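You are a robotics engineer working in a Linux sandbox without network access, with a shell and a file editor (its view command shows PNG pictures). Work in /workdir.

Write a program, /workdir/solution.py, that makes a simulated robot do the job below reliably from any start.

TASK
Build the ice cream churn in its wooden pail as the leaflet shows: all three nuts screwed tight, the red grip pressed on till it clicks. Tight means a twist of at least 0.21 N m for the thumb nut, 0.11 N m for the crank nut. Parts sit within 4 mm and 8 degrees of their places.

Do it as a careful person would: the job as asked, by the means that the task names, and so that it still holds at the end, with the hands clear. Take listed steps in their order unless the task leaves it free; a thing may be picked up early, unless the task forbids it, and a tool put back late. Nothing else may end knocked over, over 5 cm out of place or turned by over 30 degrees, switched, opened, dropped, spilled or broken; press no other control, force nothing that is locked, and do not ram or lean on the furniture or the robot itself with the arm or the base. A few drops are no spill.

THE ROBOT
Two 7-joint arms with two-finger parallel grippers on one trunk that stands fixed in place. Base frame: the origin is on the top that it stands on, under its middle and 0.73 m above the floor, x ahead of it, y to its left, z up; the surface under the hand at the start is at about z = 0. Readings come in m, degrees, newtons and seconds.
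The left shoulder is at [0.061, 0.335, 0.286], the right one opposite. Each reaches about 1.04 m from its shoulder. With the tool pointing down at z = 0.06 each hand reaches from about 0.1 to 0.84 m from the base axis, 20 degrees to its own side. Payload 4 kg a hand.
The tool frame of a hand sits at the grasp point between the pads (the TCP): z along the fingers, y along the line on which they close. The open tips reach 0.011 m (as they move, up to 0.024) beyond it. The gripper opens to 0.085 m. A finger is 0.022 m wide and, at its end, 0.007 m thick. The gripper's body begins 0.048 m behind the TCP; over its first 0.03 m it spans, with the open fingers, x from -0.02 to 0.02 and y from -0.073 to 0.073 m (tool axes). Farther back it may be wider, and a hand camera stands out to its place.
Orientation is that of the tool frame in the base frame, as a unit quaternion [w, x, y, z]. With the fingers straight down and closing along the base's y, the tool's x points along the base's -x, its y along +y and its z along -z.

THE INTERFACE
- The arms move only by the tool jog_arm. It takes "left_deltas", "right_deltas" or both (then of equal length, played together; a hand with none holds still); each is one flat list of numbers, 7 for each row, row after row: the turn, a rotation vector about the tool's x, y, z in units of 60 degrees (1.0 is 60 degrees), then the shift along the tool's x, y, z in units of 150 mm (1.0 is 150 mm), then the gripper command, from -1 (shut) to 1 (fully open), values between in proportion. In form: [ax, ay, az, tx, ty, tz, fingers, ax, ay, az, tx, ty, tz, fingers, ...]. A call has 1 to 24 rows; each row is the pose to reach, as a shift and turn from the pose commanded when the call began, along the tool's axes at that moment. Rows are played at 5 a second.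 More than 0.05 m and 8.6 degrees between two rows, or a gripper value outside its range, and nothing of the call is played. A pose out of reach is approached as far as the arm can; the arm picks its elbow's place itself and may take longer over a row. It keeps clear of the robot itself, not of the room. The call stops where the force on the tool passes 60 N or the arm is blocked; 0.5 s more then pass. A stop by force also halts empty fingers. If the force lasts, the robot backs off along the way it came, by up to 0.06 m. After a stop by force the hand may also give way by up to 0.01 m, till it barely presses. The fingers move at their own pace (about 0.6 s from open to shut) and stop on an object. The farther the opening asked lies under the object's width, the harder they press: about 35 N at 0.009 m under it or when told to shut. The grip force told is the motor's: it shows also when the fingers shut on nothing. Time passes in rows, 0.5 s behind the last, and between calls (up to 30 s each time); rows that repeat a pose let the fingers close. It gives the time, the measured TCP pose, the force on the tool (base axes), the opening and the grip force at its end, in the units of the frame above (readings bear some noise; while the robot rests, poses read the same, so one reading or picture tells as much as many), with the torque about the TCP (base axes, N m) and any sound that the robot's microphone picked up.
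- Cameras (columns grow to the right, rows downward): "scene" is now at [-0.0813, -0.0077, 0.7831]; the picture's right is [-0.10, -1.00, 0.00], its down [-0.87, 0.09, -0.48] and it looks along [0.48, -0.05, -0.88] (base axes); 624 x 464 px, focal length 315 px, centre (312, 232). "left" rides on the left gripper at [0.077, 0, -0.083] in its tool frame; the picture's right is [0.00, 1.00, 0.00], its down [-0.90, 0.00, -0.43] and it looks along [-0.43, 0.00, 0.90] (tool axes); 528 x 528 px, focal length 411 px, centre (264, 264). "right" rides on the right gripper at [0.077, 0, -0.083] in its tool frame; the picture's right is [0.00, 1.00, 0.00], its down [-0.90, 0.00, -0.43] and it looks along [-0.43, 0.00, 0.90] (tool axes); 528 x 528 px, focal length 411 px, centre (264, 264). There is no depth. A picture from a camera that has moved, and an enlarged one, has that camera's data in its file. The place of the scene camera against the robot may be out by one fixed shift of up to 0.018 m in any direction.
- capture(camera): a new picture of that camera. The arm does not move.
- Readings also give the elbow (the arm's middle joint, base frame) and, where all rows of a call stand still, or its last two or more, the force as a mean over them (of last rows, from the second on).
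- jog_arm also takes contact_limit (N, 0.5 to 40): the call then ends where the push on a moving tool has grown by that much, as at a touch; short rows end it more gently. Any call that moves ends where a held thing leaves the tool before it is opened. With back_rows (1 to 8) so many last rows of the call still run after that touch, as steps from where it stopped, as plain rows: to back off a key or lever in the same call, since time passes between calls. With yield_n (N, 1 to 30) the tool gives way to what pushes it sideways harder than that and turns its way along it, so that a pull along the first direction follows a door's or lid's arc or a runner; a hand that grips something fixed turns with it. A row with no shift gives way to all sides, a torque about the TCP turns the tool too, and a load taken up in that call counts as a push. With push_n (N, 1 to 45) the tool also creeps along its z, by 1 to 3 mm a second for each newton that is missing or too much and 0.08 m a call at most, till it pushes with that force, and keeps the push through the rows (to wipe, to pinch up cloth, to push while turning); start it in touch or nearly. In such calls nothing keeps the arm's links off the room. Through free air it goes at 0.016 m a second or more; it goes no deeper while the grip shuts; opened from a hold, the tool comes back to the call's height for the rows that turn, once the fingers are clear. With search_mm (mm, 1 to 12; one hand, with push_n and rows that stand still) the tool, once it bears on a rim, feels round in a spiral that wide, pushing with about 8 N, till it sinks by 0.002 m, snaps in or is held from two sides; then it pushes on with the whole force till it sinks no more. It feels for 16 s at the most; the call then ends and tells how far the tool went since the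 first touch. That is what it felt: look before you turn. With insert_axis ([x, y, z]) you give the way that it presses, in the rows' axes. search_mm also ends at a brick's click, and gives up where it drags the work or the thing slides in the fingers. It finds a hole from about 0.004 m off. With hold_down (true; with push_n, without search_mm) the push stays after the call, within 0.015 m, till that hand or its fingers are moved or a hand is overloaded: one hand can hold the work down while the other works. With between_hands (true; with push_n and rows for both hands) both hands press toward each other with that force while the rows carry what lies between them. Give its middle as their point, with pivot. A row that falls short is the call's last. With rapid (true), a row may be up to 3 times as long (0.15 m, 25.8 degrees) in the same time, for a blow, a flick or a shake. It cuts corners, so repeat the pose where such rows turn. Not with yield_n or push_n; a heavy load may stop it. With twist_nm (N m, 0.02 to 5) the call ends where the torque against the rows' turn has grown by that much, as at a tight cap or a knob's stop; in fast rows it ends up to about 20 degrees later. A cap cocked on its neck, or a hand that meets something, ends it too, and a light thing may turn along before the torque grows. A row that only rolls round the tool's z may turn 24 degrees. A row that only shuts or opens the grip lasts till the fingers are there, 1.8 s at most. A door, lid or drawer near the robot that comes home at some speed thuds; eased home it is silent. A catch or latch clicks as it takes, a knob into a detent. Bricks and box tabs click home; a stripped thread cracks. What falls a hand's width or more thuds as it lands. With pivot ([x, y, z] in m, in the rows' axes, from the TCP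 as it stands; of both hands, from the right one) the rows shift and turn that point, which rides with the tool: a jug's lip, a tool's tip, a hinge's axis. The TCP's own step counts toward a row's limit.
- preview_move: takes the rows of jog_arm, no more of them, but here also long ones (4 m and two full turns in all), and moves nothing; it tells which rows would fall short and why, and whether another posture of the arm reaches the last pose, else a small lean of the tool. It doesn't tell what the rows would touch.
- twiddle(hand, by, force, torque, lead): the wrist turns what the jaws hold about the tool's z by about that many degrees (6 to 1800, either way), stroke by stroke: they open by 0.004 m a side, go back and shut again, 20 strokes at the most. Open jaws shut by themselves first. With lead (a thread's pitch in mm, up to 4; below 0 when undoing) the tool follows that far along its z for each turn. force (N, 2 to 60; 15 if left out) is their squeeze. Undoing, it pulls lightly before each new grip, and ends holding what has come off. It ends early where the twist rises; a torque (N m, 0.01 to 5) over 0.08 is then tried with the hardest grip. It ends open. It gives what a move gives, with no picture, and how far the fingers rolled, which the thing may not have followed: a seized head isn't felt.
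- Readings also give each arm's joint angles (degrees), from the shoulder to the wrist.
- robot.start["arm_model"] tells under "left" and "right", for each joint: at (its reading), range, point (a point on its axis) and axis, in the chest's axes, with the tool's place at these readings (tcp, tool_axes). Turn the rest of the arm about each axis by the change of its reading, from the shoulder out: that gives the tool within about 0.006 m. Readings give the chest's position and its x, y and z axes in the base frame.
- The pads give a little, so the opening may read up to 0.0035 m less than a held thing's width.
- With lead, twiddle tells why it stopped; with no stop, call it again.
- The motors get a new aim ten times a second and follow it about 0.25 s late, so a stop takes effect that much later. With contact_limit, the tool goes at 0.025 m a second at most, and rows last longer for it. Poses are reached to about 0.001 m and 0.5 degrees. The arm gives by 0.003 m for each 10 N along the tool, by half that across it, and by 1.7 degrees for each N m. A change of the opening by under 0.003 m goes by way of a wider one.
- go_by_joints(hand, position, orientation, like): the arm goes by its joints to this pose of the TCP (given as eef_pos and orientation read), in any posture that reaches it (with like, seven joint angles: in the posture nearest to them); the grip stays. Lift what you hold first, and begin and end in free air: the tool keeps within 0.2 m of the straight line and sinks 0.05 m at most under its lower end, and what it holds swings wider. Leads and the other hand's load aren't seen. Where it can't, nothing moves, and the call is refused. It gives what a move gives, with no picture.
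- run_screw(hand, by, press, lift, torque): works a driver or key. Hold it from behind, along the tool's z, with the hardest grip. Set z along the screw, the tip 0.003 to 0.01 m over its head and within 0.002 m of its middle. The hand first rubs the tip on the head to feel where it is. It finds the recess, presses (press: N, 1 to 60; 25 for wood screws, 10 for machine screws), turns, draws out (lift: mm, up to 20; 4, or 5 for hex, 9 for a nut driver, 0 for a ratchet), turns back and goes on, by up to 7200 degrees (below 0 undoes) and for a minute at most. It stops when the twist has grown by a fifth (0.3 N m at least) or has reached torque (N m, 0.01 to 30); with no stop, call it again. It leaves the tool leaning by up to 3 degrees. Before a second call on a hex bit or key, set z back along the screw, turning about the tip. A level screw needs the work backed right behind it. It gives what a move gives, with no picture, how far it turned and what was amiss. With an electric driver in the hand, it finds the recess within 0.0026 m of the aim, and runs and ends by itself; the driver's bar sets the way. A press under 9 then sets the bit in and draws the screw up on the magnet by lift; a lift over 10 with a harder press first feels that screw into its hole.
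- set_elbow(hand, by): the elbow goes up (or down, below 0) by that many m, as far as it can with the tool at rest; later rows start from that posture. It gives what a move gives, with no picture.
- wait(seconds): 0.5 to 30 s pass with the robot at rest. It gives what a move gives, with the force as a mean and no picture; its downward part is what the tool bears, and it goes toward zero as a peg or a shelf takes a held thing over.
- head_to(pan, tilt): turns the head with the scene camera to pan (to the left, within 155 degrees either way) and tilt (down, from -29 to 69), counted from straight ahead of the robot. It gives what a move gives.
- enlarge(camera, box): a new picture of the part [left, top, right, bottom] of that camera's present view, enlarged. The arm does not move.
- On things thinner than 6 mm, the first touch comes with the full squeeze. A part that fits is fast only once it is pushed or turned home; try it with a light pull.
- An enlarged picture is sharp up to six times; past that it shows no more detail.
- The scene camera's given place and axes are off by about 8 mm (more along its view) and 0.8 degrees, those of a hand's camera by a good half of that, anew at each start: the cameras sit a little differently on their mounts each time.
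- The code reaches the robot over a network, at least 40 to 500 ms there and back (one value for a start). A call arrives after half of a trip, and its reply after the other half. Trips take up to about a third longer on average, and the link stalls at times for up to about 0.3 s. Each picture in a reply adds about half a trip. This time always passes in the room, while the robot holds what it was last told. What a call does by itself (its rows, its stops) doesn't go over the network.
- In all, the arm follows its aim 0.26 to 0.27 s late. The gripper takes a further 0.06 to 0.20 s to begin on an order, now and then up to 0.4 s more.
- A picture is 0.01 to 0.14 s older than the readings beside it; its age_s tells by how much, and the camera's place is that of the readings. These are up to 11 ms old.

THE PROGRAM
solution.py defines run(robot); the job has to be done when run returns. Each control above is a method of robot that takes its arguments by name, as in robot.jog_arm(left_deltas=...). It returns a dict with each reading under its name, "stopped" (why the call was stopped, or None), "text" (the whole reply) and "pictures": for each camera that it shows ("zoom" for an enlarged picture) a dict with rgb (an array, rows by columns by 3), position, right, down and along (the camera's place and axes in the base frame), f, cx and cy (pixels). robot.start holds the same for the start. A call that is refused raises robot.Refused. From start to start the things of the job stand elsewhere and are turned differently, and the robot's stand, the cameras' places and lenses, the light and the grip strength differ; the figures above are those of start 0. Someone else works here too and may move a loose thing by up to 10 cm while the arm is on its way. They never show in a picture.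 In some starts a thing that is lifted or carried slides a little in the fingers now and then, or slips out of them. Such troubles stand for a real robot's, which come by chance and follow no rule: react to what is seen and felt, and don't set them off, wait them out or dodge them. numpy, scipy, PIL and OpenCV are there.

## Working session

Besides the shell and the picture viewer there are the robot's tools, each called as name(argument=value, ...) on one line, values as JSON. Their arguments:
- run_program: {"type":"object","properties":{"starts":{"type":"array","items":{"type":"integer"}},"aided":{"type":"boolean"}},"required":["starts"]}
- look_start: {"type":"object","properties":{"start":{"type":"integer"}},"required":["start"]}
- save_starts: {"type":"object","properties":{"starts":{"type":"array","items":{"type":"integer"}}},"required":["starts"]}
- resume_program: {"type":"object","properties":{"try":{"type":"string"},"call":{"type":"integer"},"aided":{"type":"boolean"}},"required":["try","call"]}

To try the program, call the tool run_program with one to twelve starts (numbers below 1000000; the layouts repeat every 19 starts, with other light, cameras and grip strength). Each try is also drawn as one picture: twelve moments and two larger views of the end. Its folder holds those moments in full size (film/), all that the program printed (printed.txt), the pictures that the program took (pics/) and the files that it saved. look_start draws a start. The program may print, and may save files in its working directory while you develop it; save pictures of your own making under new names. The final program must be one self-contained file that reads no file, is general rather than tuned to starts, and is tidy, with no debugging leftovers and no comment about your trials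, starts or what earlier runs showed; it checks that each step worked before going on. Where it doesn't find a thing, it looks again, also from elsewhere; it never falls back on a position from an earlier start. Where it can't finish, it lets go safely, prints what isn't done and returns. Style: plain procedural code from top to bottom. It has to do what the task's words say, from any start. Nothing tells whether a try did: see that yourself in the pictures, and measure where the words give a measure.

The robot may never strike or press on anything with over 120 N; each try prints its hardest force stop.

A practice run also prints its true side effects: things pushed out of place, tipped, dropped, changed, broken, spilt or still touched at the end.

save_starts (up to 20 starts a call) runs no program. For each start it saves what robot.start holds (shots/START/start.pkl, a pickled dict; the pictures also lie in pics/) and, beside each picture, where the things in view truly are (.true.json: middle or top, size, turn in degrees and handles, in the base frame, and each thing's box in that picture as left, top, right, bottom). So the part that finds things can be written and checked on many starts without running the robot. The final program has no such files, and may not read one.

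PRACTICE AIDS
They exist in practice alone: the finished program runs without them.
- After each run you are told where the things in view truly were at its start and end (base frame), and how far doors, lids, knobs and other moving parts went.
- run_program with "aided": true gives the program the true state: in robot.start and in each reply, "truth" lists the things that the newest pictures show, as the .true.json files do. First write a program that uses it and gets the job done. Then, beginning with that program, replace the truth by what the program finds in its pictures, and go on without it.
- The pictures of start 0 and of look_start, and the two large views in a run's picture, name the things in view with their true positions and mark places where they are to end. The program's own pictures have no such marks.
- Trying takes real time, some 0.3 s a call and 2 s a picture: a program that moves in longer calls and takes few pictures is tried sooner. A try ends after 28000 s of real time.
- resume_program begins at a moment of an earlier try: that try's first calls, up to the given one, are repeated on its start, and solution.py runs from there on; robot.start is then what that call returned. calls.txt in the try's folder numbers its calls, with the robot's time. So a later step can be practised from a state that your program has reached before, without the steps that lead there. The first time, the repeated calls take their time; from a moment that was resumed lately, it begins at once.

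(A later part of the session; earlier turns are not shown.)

```bash
cd /workdir; sed -n 960,1500p solution.py
```

```text
    return found


def colour_share(kind, points, views, blockers):
    """The share of the points that have the kind's colour, and in how many views a point is seen."""
    shares = []
    for view in views:
        seen = points[unhidden(view, points, blockers)]
        shares += list(sample(colour_mask(view, kind), project(view, seen)[0])) if len(seen) else []
    return (float(np.mean(shares)) if shares else 0.0), len(shares) / len(points)


def edges_agree(view, T, points, tangents, reach):
    """From 0 to 1 for each edge point: whether the picture has a clear edge there that runs the same way."""
    pixels, normals, size = edge_normals(view, T, points, tangents)
    span = max(reach / np.median(size), 1.5)
    offset, strength = find_edges(view, pixels, normals, span)
    image, at = smooth(view, max(span / 6, 0.4 * view["zoom"], 0.7))[0], pixels + offset[:, None] * normals
    across, along = (norm(sample(image, at + way) - sample(image, at - way))
                     for way in (normals, normals[:, ::-1] * (1, -1)))
    return np.minimum(strength / CLEAR_EDGE, 1) * np.exp(-2 * (offset / span) ** 2) * (along < 0.25 * across)


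def best_turn(kind, solids, views, T, blockers, reach, trust=0.0):
    """T turned about its own z to where the pictures have the edges and the colour of these solids of the kind.

    Another turn than T's own has to do better by the share trust.
    """
    yaws, scores = np.arange(0, SYMMETRY[kind], 3), []
    inner = inner_points(kind)[distance_to(solids, inner_points(kind)) < 0]
    for yaw in yaws:
        turned, hits = T @ pose(yaw=yaw), [np.zeros(20)]
        for view in views:
            points, tangents = visible_edges(view, solids, turned, blockers, reach)
            hits += [edges_agree(view, turned, points, tangents, reach)] if len(points) else []
        colour = 1 if kind == "dasher" else colour_share(kind, apply(turned, inner), views, blockers)[0]
        scores.append(np.concatenate(hits).mean() * (0.1 + colour) * (1 + trust * (yaw == 0)))
    return T @ pose(yaw=yaws[np.argmax(scores)])


def agreement(kind, T, views, blockers):
    """How closely the edges in the views follow those of the kind at T: about 0.6 or more if they are its own."""
    seen = [(view, *visible_edges(view, SHAPES[kind], T, blockers, 0.003)) for view in views]
    hits = [edges_agree(view, T, points, tangents, 0.0015) for view, points, tangents in seen if len(points)]
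    return np.concatenate([[0]] + hits).mean()


def overlaps(kind, T, others):
    body, others = apply(T, inner_points(kind)), [t for t in others if t["kind"] not in SLOTS_IN.get(kind, ())]
    return any((distance_to(t["solids"], apply(inverse(t["T"]), body)) < 0).mean() > 0.15 for t in others)


def fit_level(thing, views, T, reaches, spacing=0.002):
    """Fits the thing's place and yaw, starting from T. Returns the pose and its support."""
    spins = thing["kind"] in SYMMETRY or tilt_of(T) % 175 > 5
    free = (2 * reaches[0], 2 * reaches[0], 0, 0, 0, spins * 2 * reaches[0] / thing["size"])
    return fit(views, thing["solids"], T, free, reaches, blockers_but(thing), spacing, pose(apply(T, thing["middle"])))


def fit_freely(thing, views, T, reaches, spacing=0.002):
    free = (2 * reaches[0],) * 3 + (2 * reaches[0] / thing["size"],) * 3
    return fit(views, thing["solids"], T, free, reaches, blockers_but(thing), spacing, pose(apply(T, thing["middle"])))


def area_round(views, centre, radius):
    """The square to search; it also marks in each view what the known things leave open."""
    for view in views:
        view["open"] = open_mask(view, [t for t in standing() if t["kind"] != "wall"])
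    return np.array([centre[:2] - radius, centre[:2] + radius])


def upright_ones(kind, views, area, cache):
    """The poses, each with a merit, in which the views show a thing of this kind upright on the work table."""
    blockers, found = blockers_but(), []
    for _, T in candidates(kind, np.eye(4), views, area, cache, COUNTS[kind] + 2):
        if overlaps(kind, T, standing()):
            continue
        if kind == "pail":
            T = fit(views, PAIL[:3], T, (0.02, 0.02, 0, 0, 0, 0), (0.005, 0.003), blockers, 0.005)[0]
            T = best_turn(kind, PAIL[3:], views, T, blockers + [(PAIL[:1], T)], 0.004)
        T, support = fit_level(new_thing(kind, T), views, T, (0.005, 0.003, 0.002), 0.003)
        colour, seen = colour_share(kind, apply(T, inner_points(kind)[:80]), views, blockers)
        with_it = blockers + [(SHAPES[kind], T)]
        if kind == "holder":
            colour = max(colour_share("slat", apply(T @ slot, inner_points("slat")[:40]), views, with_it)[0]
                         for slot in HOLDER_SLOTS)
        around = lattice(T[:3, 3], 0.05 + norm(inner_points(kind)[:, :2]).max(), 0.02, 0)
        table = colour_share("table", around, views, with_it)[0]
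        agree = agreement(kind, T, views, blockers)
        least = (0.77, 0.6 if kind == "lid" else 0.33, 0.9, 0.5, 0.5)
        if kind in NEIGHBOURS:
            least = (0.62, 0.2, 0.3, 0.4, 0.3)
        if (np.array([support, agree, seen, colour, table]) > least).all():
            found.append((support + agree + table / 2, kind, T))
    return found


def find(kinds, views, centre, radius):
    """Adds to the known things those of these kinds that the views show upright near the centre."""
    area, cache = area_round(views, centre, radius), {}
    found = [entry for kind in kinds if len(things(kind)) < COUNTS[kind]
             for entry in upright_ones(kind, views, area, cache)]
    for _, kind, T in sorted(found, key=lambda entry: -entry[0]):
        if len(things(kind)) < COUNTS[kind] and not overlaps(kind, T, standing()):
            world["things"].append(new_thing(kind, T, "loose" if kind in PARTS else "fixed"))


def find_all(views, centre, radius):
    small = ("holder", "crank", "thumb nut", "bush", "crank nut", "grip")
    for kinds in (("pail", "can", "lid", "bridge"), ("pack", "dasher", "holder") + NEIGHBOURS, small):
        find(kinds, views, centre, radius)
    for holder in things("holder") if not things("slat") else ():
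        world["things"] += [dict(new_thing("slat", holder["T"] @ slot), on=holder) for slot in HOLDER_SLOTS]


# ---------------------------------------------------------------- finding a part that lies anyhow


@functools.cache
def rests_of(kind):
    """The poses in which the kind lies still on a table, the upright one first."""
    faces = ConvexHull(np.vstack([corners_of(s) for s in SHAPES[kind]])).equations
    middle, rests = inner_points(kind).mean(0) * (kind == "crank", 0, 1), {}
    for down, height in [(-UP, middle[2])] + sorted(zip(faces[:, :3], -faces @ np.r_[middle, 1]), key=lambda f: f[1]):
        foot, (x, y, z) = middle + height * down, down
        side = down if kind == "crank" else (x * x, x * y, z) if kind in SYMMETRY else (z,)
        if (faces @ np.r_[foot, 1]).max() < 1e-5:
            spin = pose(yaw=bearing(down) if abs(z) < 0.999 else 0)
            rest = pose(pitch=np.degrees(np.arccos(np.clip(-z, -1, 1)))) @ inverse(spin) @ pose(-foot)
            rests.setdefault(tuple(np.round(np.array(side) * 5) + 0.0), rest if kind in SYMMETRY else rest @ spin)
    return list(rests.values())


def colour_volume(kind, views, low, high, step):
    """For a grid of places: above 0 where the views show the kind's colour and no known thing accounts for it."""
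    alike = [t for t in standing() if COLOURS.get(t["kind"]) == COLOURS[kind] or t["kind"] == "leaflet"]
    masks = [colour_mask(view, kind) for view in views]
    pictures = [mask * open_mask(view, alike) - 2 * (1 - mask) * open_mask(view) for view, mask in zip(views, masks)]
    blockers = [(t["solids"], t["T"]) for t in standing()
                if norm(np.clip(middle_of(t), low, high) - middle_of(t)) < t["size"] + 0.1]
    grid = np.stack(np.meshgrid(*(np.arange(a, b, step) for a, b in zip(low, high)), indexing="ij"), -1)
    volume = []
    for places in np.array_split(grid.reshape(-1, 3), 1 + grid.size // 400000):
        shown = [project(view, places) for view in views]
        votes = np.array([sample(picture, pixels) * in_frame(view, pixels) * (depth > 0.02)
                          for view, picture, (pixels, depth) in zip(views, pictures, shown)])
        likely = (votes > 0.5).any(0)
        seen = np.array([unhidden(view, places[likely], blockers) for view in views])
        volume.append(np.full(len(places), -1.0))
        volume[-1][likely] = np.maximum((votes[:, likely] * seen).sum(0) / (seen.sum(0) + 1), -1)
    return np.concatenate(volume).reshape(grid.shape[:3])


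def poses_by_colour(part, views, centre, radius):
    """Various poses in which the part fills the largest patch of its colour that the views agree on."""
    kind, size, dice = part["kind"], part["size"], rig["dice"]
    low, step = np.r_[centre[:2] - radius, 0.002], 0.006
    volume = colour_volume(kind, views, low, np.r_[centre[:2] + radius, 0.25], step)
    volume = gaussian_filter(np.maximum(volume - 0.55, 0), size / 3 / step, mode="constant")
    if volume.max() <= 0:
        return []
    spot = low + step * np.array(np.unravel_index(volume.argmax(), volume.shape))
    low, step = np.maximum(spot - 1.5 * size - 0.01, (-9, -9, 0)), size / 16
    volume = colour_volume(kind, views, low, spot + 1.5 * size + 0.01, step)
    volume = gaussian_filter(np.pad(volume, 1, constant_values=-1), 0.7)
    inner, count = inner_points(kind)[:70] - part["middle"], 1200
    turns, middles, scores = Rotation.random(count, 0), np.tile(spot, (count, 1)), np.full(count, -9.0)
    for stride in np.geomspace(0.5, 0.04, 50):
        new_turns = Rotation.from_rotvec(dice.normal(0, 0.6 * stride, (count, 3))) * turns
        new_middles = middles + dice.normal(0, 0.4 * stride * size, (count, 3))
        cells = (inner @ new_turns.as_matrix().transpose(0, 2, 1) + new_middles[:, None] - low) / step + 1.5
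        new_scores = volume[tuple(np.clip(cells.astype(int), 0, np.array(volume.shape) - 1).T)].mean(0)
        better = new_scores > scores
        turns = Rotation.from_quat(np.where(better[:, None], new_turns.as_quat(), turns.as_quat()))
        middles[better], scores[better] = new_middles[better], new_scores[better]
    poses, marks = [], []
    for k in np.argsort(-scores)[:400]:
        T = twist(np.r_[middles[k], turns[k].as_rotvec()]) @ pose(-part["middle"])
        mark = np.r_[middles[k] / size, T[:3, 2], np.outer(T[:3, 0], T[:3, 0]).ravel() * (kind in SYMMETRY)]
        if len(poses) < 14 and all(norm(mark - old) > 0.3 for old in marks):
            poses.append(T)
            marks.append(mark)
    return poses


def judged(part, views, T, fitting):
    """Fits the part from the pose T. Returns a score up to 1, lower where nothing shows the part, and the pose."""
    kind = part["kind"]
    T, support = fitting(part, views, T, (0.006, 0.003, 0.002, 0.0012), max(0.002, part["size"] / 20))
    if apply(T, part["skin"])[:, 2].min() < -0.003 or overlaps(kind, T, standing()):
        return 0.0, T
    colour, seen = colour_share(kind, apply(T, inner_points(kind)[:80]), views, blockers_but())
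    support = 0.65 * support + 0.5 * min(agreement(kind, T, views, blockers_but()), 0.7)
    framed = np.any([in_frame(view, project(view, outline_of(part, T))[0]) for view in views], axis=0).mean()
    score = support * min(1, 0.15 + 1.5 * colour) * min(1, 0.4 + seen, 0.1 + framed) - 0.05 * (fitting is fit_freely)
    if kind == "pack":
        cap = colour_share("cap", apply(T, lattice((0, 0), 0.004, 0.004, 0.093)), views, blockers_but())
        score -= 0.2 * (1 - cap[0]) * min(1, cap[1]) + 0.2 * (tilt_of(T) > 135)
    return score, T


def best_pose(kind, views, centre, radius, places, hints=()):
    """The pose that best suits the views: on the table, in or over one of the places, or wherever its colour is.

    Returns a score up to 1 and the pose.
    """
    part, dice = new_thing(kind, np.eye(4)), rig["dice"]
    area, cache = area_round(views, centre, radius), {}
    places = [T @ pose(yaw=yaw) for T in places if norm(T[:2, 3] - centre[:2]) < radius + part["size"]
              for yaw in range(0, 360, 30 if kind == "crank" else 360)]
    level = [T for rest in rests_of(kind) for _, T in candidates(kind, rest, views, area, cache, 2)] + places
    found = [judged(part, views, T, fit_level) for T in level] + [(0.0, None)]
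    score, T = max(found, key=lambda entry: entry[0])
    if score > 0.3:
        rests = [shifted(rest, (apply(T, part["middle"]) - apply(rest, part["middle"])) * (1, 1, 0))
                 for rest in rests_of(kind) if 5 < tilt_of(rest) < 175 and part["size"] < 0.03]
        turned = [spun(part, T, 180)] + [spun(part, rest, yaw) for rest in rests for yaw in range(0, 360, 30)]
        found += [judged(part, views, T, fit_level) for T in turned]
    if max(score for score, _ in found) > 0.9:
        return max(found, key=lambda entry: entry[0])

    def jiggled(T, size):
        middle = pose(part["middle"])
        return T @ middle @ twist(dice.normal(0, (size,) * 3 + (min(size / part["size"], 0.2),) * 3)) @ inverse(middle)

    free = [jiggled(raised(T, height), 0.004) for T in places
            for height in np.linspace(0, SEATS[kind].first, max(24 // len(places), 4))]
    free += [raised(T, 0.015) @ pose(pitch=15) for T in places if kind == "crank"]
    free += poses_by_colour(part, views, centre, radius) if COLOURS[kind][1] < 180 or kind == "crank nut" else []
    found += [judged(part, views, T, fit_freely) for T in free + list(hints)]
    for k in range(36):
        found.sort(key=lambda entry: -entry[0])
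        score, T = found[k % 3 * (len(found) > 3)]
        if 0.3 < score < 0.88:
            flip = pose(part["middle"], roll=180 * (k % 4 == 0)) @ pose(-part["middle"])
            found.append(judged(part, views, jiggled(T @ flip, 0.004), fit_freely))
    return max(found, key=lambda entry: entry[0])
# ---------------------------------------------------------------- looking over the table


def lattice(centre, radius, step, height=0.015):
    line = np.arange(-radius, radius + step, step)
    offsets = np.array([(x, y, 0) for x in line for y in line if np.hypot(x, y) <= radius])
    return offsets + (centre[0], centre[1], height)


def blockers_but(*but):
    """What may hide a thing: the other things and the robot's fixed parts."""
    others = standing(*but) + [t for t in things(state="held") if not any(t is b for b in but)]
    return [(t["solids"], t["T"]) for t in others] + [(fixed_robot(), np.eye(4))]


def in_sight(view, cells, blockers=()):
    return unhidden(view, cells, blockers) & (norm(cells - view["pose"][:3, 3]) < 0.72)


def go_to_look(hand, cells, need, centre, radius, height=0.33, roll=None):
    """Goes to a pose over the centre, with the wrist near this roll, from which many of the needed cells show."""
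    dice, here, options = rig["dice"], reading(hand, "joint angles"), []
    for _ in range(400 if roll is None else 1500):
< truncated lines 261-262 >
..., 0)), 360 * dice.random(), dice.uniform(-10, 35))
        T = T @ POINTING_DOWN
        q = joints_for(hand, T)
        if q is not None and joint_room(hand, q) > 12 and (roll is None or abs(q[6] - roll) < 20):
            options.append((T, q, 1 / (1 + np.abs(q - here).max() / 400)))
    options.sort(key=lambda o: -o[2] * need @ in_sight(eye_of(hand, o[0]), cells))
    options = [(T, q, ease) for T, q, ease in options[:80]
               if min(arm_room(hand, q, FULL_GAP), between(balls_of(hand, q), arm_now(other(hand)))) > 0.04][:40]
    options.sort(key=lambda o: -o[2] * need @ sum(share * in_sight(eye_of(hand, o[0], gap_of(hand)), cells, blockers)
                                                  for share, blockers in ((1, blockers_but()), (0.1, ()))))
    for patience, count in ((0, 12), (5, 12), (150, 3)):
        for T, _, _ in options[:count]:
            if hand_room(T, FULL_GAP, standing(), 0.04) >= 0.04 and route_to(hand, T, 0, patience):
                return travel(hand, T)
    raise Trouble(f"the {hand} hand has no place to look from")


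def cover(hand, centre, radius, reach, count, views=(), rolls=None):
    """New pictures of the table round the centre, most of all where the given views show little of it."""
    cells, new = lattice(centre, radius, radius / 12), []
    blockers = blockers_but()
    free = np.min([distance_to(solids, apply(inverse(T), cells)) for solids, T in blockers], axis=0) > 0.005
    cells = cells[free & (cells[:, 0] > -0.08)]
    times = sum((in_sight(view, cells, blockers) for view in views), np.zeros(len(cells)))
    for roll in rolls or [None] * count:
        go_to_look(hand, cells, 0.3 ** times, centre, reach, roll=roll)
        new.append(take(hand))
        times += in_sight(new[-1], cells, blockers)
    return new


def round_of_rolls(hand, *rolls):
    """The rolls, beginning on the side where the wrist is now."""
    return rolls if reading(hand, "joint angles")[6] < 0 else rolls[::-1]


def matched_rays(views):
    """Pairs of views with the rays, in each camera's own axes, to spots that both show."""
    sift, pairs = cv2.SIFT_create(2500, contrastThreshold=0.02), []
    for view in views:
        if "spots" not in view["cache"]:
            grey = cv2.normalize(cv2.cvtColor(view["rgb"], cv2.COLOR_RGB2GRAY), None, 0, 255, cv2.NORM_MINMAX)
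            spots, marks = sift.detectAndCompute(grey, open_mask(view).astype(np.uint8))
            pixels = np.array([spot.pt for spot in spots]).reshape(-1, 2) - 0.25
            view["cache"]["spots"] = rays_of(dict(view, pose=np.eye(4)), pixels), marks
    for a, b in itertools.combinations([view for view in views if len(view["cache"]["spots"][0]) > 10], 2):
        (rays_a, marks_a), (rays_b, marks_b) = a["cache"]["spots"], b["cache"]["spots"]
        good = [(m.queryIdx, m.trainIdx) for m, n in cv2.BFMatcher().knnMatch(marks_a, marks_b, 2)
                if m.distance < 0.75 * n.distance]
        if len(good) >= 5:
            pairs.append((a, b, rays_a[np.array(good)[:, 0]], rays_b[np.array(good)[:, 1]]))
    return pairs


def set_mount(hand, mount, views):
    rig["mount"][hand] = mount
    for view in views:
        view["pose"] = view["given"] @ rig["mount"][view["camera"]]


def calibrate_on_spots(hand, views):
    """Finds how the hand's camera sits on its mount, so that rays to the same spot meet. Returns the spots."""
    pairs = matched_rays(views)

    def meet(x):
        out = []
        for a, b, rays_a, rays_b in pairs:
            A, B = (view["given"] @ twist(x) if view["camera"] == hand else view["pose"] for view in (a, b))
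            u, v, step = rays_a @ A[:3, :3].T, rays_b @ B[:3, :3].T, B[:3, 3] - A[:3, 3]
            across = np.cross(u, v)
            depth = (np.cross(step, v) * across).sum(1) / norm(across) ** 2
            out.append(np.c_[across @ step / norm(across), norm(across), depth, A[:3, 3] + u * depth[:, None]])
        return np.vstack(out)

    x, usual = np.zeros(6), np.array([0.005] * 3 + [0.008] * 3)
    for bound in (0.025, 0.005, 0.002, 0.001):
        miss, angle, depth, _, _, z = meet(x).T if pairs else np.zeros((6, 0))
        keep = (np.abs(miss) < bound) & (angle > 0.1) & (depth > 0.1) & (z > -0.05) & (z < 0.3)
        if keep.sum() < 20:
            return np.zeros((0, 3))
        x = least_squares(lambda y: np.r_[meet(y)[keep, 0] / bound * 4, y / usual], x, loss="cauchy", x_scale=usual).x
    set_mount(hand, twist(x), views)
    return meet(x)[keep, 3:]


def calibrate_on_things(hand, views, doubt):
    """Settles the camera's mount together with the places of the things, which may be off by doubt, on their edges."""
    marks = [t for t in standing() if t["kind"] in PARTS and t["kind"] not in ("pack", "slat")]
    spread = np.array([0.002] * 3 + [0.004] * 3 + [doubt, doubt, 7 * doubt] * len(marks))
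    seen = [(k, view, *visible_edges(view, t["solids"], t["T"], blockers_but(t), 0.003))
            for k, t in enumerate(marks) for view in views]
    seen, moved = [entry for entry in seen if len(entry[2]) >= 10], np.zeros(len(spread))
    for reach in (0.004, 0.003, 0.002, 0.002, 0.001, 0.001, 0.001) if seen else ():
        slopes, misses = [], []
        for k, view, points, tangents in seen:
            T = marks[k]["T"]
            miss, across = edge_misses(view, T, points, tangents, reach)
            rows = np.zeros((len(points), len(spread)))
            rows[:, :6] = -slopes_in(view["pose"], apply(T, points), across)
            rows[:, 6 + 3 * k:9 + 3 * k] = slopes_in(pose(T[:3, 3]), apply(T, points), across)[:, [0, 1, 5]]
            slopes.append(rows)
            misses.append(miss)
        change = robust_step(np.vstack(slopes), np.vstack(misses), spread, moved)[0]
        moved += change
        set_mount(hand, rig["mount"][hand] @ twist(change[:6]), views)
        for thing, (dx, dy, turn) in zip(marks, change[6:].reshape(-1, 3)):
            place = thing["T"][:3, 3]
            thing["T"] = pose(place + (dx, dy, 0), np.degrees(turn)) @ shifted(thing["T"], -place)


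def find_leaflets(spots):
    """Leaflets are flat sheets of spots that lean back by 30 degrees; the wall is close behind them."""
    found, spots = [], spots[spots[:, 2] > 0.02]
    for thing in standing():
        spots = spots[distance_to(thing["solids"], apply(inverse(thing["T"]), spots)) > 0.012]
    spots = spots[np.unique(np.round(spots / 0.008), axis=0, return_index=True)[1]]
    while len(spots) > 25:
        best = np.zeros(len(spots), bool), 0
        for yaw in np.arange(-100, 100, 0.5):
            depth = spots @ about("z", yaw)[:, 0] - spots[:, 2] * np.tan(np.radians(30))
            counts, bounds = np.histogram(depth, np.arange(0, 2, 0.003))
            on = np.abs(depth - bounds[np.argmax(counts[1:] + counts[:-1]) + 1]) < 0.004
            best = max(best, (on, yaw), key=lambda b: b[0].sum())
        on, yaw = best
        local = spots @ about("z", yaw)
        along = np.sort(local[on, 1])
        along = max(np.split(along, np.flatnonzero(np.diff(along) > 0.04) + 1), key=len)
        if len(along) < 25 or np.ptp(along) < 0.06 or np.ptp(local[on, 2]) < 0.08:
            break
        foot = np.median(local[on, 0] - local[on, 2] * np.tan(np.radians(30)))
        T = pose(yaw=yaw) @ pose((foot, (along[0] + along[-1]) / 2, 0))
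        sheet = [box(5, 0, 10, 1000 * (np.ptp(along) + 2 * np.clip(0.405 - np.ptp(along), 0, 0.025)), 0, 300)]
        found += [new_thing("leaflet", T @ pose(pitch=30), "fixed", sheet),
                  new_thing("wall", T, "fixed", [box(415, 0, 500, 3000 if not found else 400, -100, 1500)])]
        spots = spots[distance_to(sheet, apply(inverse(T @ pose(pitch=30)), spots)) > 0.02]
    return found


def make_way(hand, postures):
    """Folds the other arm away, unless it is well clear of this one in all these postures."""
    idle, busy = other(hand), np.vstack([balls_of(hand, q) for q in postures])
    now = between(arm_now(idle), busy)
    if now > 0.13:
        return
    options, side = [], 1 if idle == "left" else -1
    for direction, radius in itertools.product(range(-60, 21 if idle == "left" else 141, 20), (FOLDED[0], 0.32)):
        T = folded_pose(idle, side * direction, radius)
        q = joints_for(idle, T)
        room = min(between(balls_of(idle, q), busy), 0.16) - (abs(direction) / 90 + 8 * (radius - FOLDED[0])) * 0.012
        if room > now and min(hand_room(T, FULL_GAP, standing(), 0.03), arm_room(idle, q, FULL_GAP)) >= 0.03:
            options.append((room, T))
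    if options and between(arm_now(idle), arm_now(hand)) < 0.13:
        withdraw(hand)
    for _, T in sorted(options, key=lambda o: -o[0])[:6]:
        if route_to(idle, T, 0):
            return travel(idle, T)


def withdraw(hand):
    """Lifts the hand clear of the work and folds the arm up over its own foot, if the other arm leaves room there."""
    rise(hand, 0.36 - tool(hand)[2, 3])
    now, least = outward_at(tool(hand)[:3, 3], hand), min(between(arm_now(hand), arm_now(other(hand))), 0.13)
    for direction in sorted(range(-45, 46, 15), key=lambda direction: abs(direction - now)):
        T = folded_pose(hand, direction)
        if between(balls_of(hand, joints_for(hand, T)), arm_now(other(hand))) > least and route_to(hand, T):
            return travel(hand, T)


def rise(hand, height):
    """Moves the hand straight up by that much, or as far as the arm goes."""
    T = aim_of(hand)
    for h in np.arange(height, 0.005, -0.02):
        q = joints_for(hand, raised(T, h))
        if q is not None and joint_room(hand, q) > 2:
            return jog(hand, [raised(T, h)])


def look_closely(hand, points, margin):
    """Three pictures of the points with a margin round them, with the wrist rolled far each way."""
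    views, centre = [], points.mean(0)
    set_fingers(hand, FULL_GAP)
    for roll in round_of_rolls(hand, -110, 0, 110):
        go_to_look(hand, points, np.ones(len(points)), centre, 0.22, max(0.24, centre[2] + 0.17), roll)
        views.append(take_close(hand, np.vstack([points + way * margin for way in (*np.eye(3), *-np.eye(3))])))
    return views


def survey():
    """Calibrates the right hand's camera and finds the parts and what stands near them."""
    hand, world["things"] = "right", []
    head = camera_pose(rig["robot"].start["pictures"]["scene"])
    centre = (head[:3, 3] - head[:3, 2] * head[2, 3] / head[2, 2] + tool(hand)[:3, 3]) / 2
    rise(hand, 0.36 - tool(hand)[2, 3])
    withdraw("left")
    views = cover(hand, centre, 0.36, 0.13, 5, rolls=round_of_rolls(hand, -130, -65, 0, 65, 130))
    learn_grey(views, lattice(centre, 0.3, 0.03))
    for radius in (0.45, 0.6, 0.8):
        calibrate_on_spots(hand, views)
        find(["pail"], views, centre, radius)
        if things("pail"):
            break
        views += cover(hand, centre, radius, 0.13, 4, views)
    else:
        raise Trouble("the pail was not found")
    pail = things("pail")[0]
    centre = pail["T"][:3, 3]
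    views += look_closely(hand, apply(pail["T"], pail["skin"][::20]), 0.2)
    find_turn(pail, PAIL[3:], views[-3:])
    views += cover(hand, centre, 0.52, 0.3, 6, views)
    learn_grey(views, lattice(centre, 0.4, 0.03))
    spots = calibrate_on_spots(hand, views)
    find_all(views, centre, 0.56)
    calibrate_on_things(hand, views, 0.003)
    world["things"] += find_leaflets(spots)
    world.update(views=views, field=np.array([t["T"][:2, 3] for t in world["things"] if t["kind"] in PARTS]))
    rig["calibrated"] = {hand}
    pail["state"] = "placed"
    find_missing(views, centre, 0.6)
    for view in views:
        view.update(open=None, cache=dict(spots=view["cache"]["spots"]))


def missing_parts():
    return [kind for kind in PARTS if len(things(kind)) < PARTS[kind]]


# ---------------------------------------------------------------- choosing how to move a part

# Where the fingertips hold a part (x, y, z), its width there (all mm), the yaw of the hand, and a cost.
HOLDS = {
    "pail": [(0, 85.4, 72, 9, 0, 0)],
    "pack": [(0, 0, 73, 22, 0, 0), (0, 0, 73, 45.5, 90, 1.5)],
    "can": [(0, 47.4, 94, 3.8, 0, 0)],
    "dasher": [(0, 0, 135, 13.7, 0, 0)],
    "slat": [(2.5, 0, 80, 5, 0, 0), (2.5, 0, 85, 5, 0, 1.5)],
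    "lid": [(0, 0, 19.5, 29.4, 0, 0)],
    "bridge": [(0, 0, 2.5, 38, 0, 0), (36, 0, 2.5, 38, 0, 0.7), (70, 0, 2.5, 38, 0, 2)],
    "thumb nut": [(0, 0, 5, 29.6, 0, 0)],
    "bush": [(0, 0, 13.7, 30, 0, 0), (0, 0, 9, 30, 0, 1)],
    "crank": [(0, 0, 3, 25.8, 0, 0), (32, 0, 2, 17.5, 0, 1.5), (0, 0, 10.5, 27.8, 90, 3)],
    "crank nut": [(0, 0, 5, 28, 0, 0)],
    "grip": [(0, 0, 21, 24.3, 0, 0), (0, 0, 28, 24.3, 0, 1)],
}
# The same for a part that lies anyhow, but with a point on the line on which the pads close.
LINES = {
    "pack": [(0, 0, z, width, yaw, abs(z - 50) / 25) for z in (25, 47, 68) for width, yaw in ((22, 0), (45.5, 90))],
    "can": [(0, 47.4, 99, 3.8, 0, 0)],
    "dasher": [(0, 0, 135, 13.7, 0, 0.5), (0, 0, 105, 13.7, 0, 0)],
    "slat": [(0, 0, z, width, yaw, 0) for z in (12, 45, 65, 82) for width, yaw in ((5, 0), (19.7, 90))],
    "lid": [(0, 0, 22, 29.4, 0, 0)],
    "bridge": [(x, 0, 7.5, 38, 0, x / 40) for x in (0, 36, 70)],
    "thumb nut": [(0, 0, 12, 29.6, 0, 0)],
    "bush": [(0, 0, 16, 30, 0, 0), (0, 0, 3, 18, 0, 0.5)],
    "crank": [(0, 0, 8, 25.8, 0, 0), (32, 0, 4.5, 17.5, 0, 0), (62, 0, 30, 7.9, 0, 2), (62, 0, 30, 7.9, 90, 2)],
    "crank nut": [(0, 0, 12, 28, 0, 0)],
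    "grip": [(0, 0, 30, 24.3, 0, 0)],
}
# The tool's pose in the part's frame as it comes and once it holds, the width held, openings to come with, and a cost.
Grasp = collections.namedtuple("Grasp", "approach hold width gaps cost")
# For each kind: the part that it goes on, its seats there, the height of its foot when seated, the heights over that
# at which it meets the first and the last rim, and how far over the seat it may be let go.
Seat = collections.namedtuple("Seat", "base places height first last drop")
PACK_RING = [pose(yaw=yaw) @ pose((0.0648, 0, 0), 90) for yaw in range(30, 360, 60)]
SEATS = {
    "pack": Seat("pail", PACK_RING, 0.012, 0.095, 0.014, 0.02),
    "can": Seat("pail", [pose()], 0.012, 0.095, 0.014, 0.004),
    "dasher": Seat("can", [pose()], 0.016, 0.104, 0.01, 0.0),
    "slat": Seat("dasher", [pose((0.0317, 0, 0)), pose((-0.0317, 0, 0))], 0.02, 0.1, 0.0125, 0.012),
    "lid": Seat("dasher", [pose()], 0.112, 0.09, 0.008, 0.006),
    "bridge": Seat("pail", [pose()], 0.15, 0.052, 0.012, 0.003),
    "thumb nut": Seat("pail", [pose((0.101, 0, 0)), pose((-0.101, 0, 0))], 0.1723, 0.0067, 0.0057, 0.0),
    "bush": Seat("dasher", [pose()], 0.1525, 0.0495, 0.0125, 0.009),
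    "crank": Seat("dasher", [pose()], 0.1715, 0.0305, 0.012, 0.002),
    "crank nut": Seat("dasher", [pose()], 0.1935, 0.0085, 0.007, 0.0),
    "grip": Seat("crank", [pose((0.062, 0, 0))], 0.1805, 0.0375, 0.032, 0.0),
}
PAD_SHIFTS = np.array([(x, 0, z / 2) for x in range(-10, 11) for z in range(-20, 21)]) / 1e3
AWKWARD = 16
CENTRED_BY = {"lid": "can", "bush": "bridge"}
```

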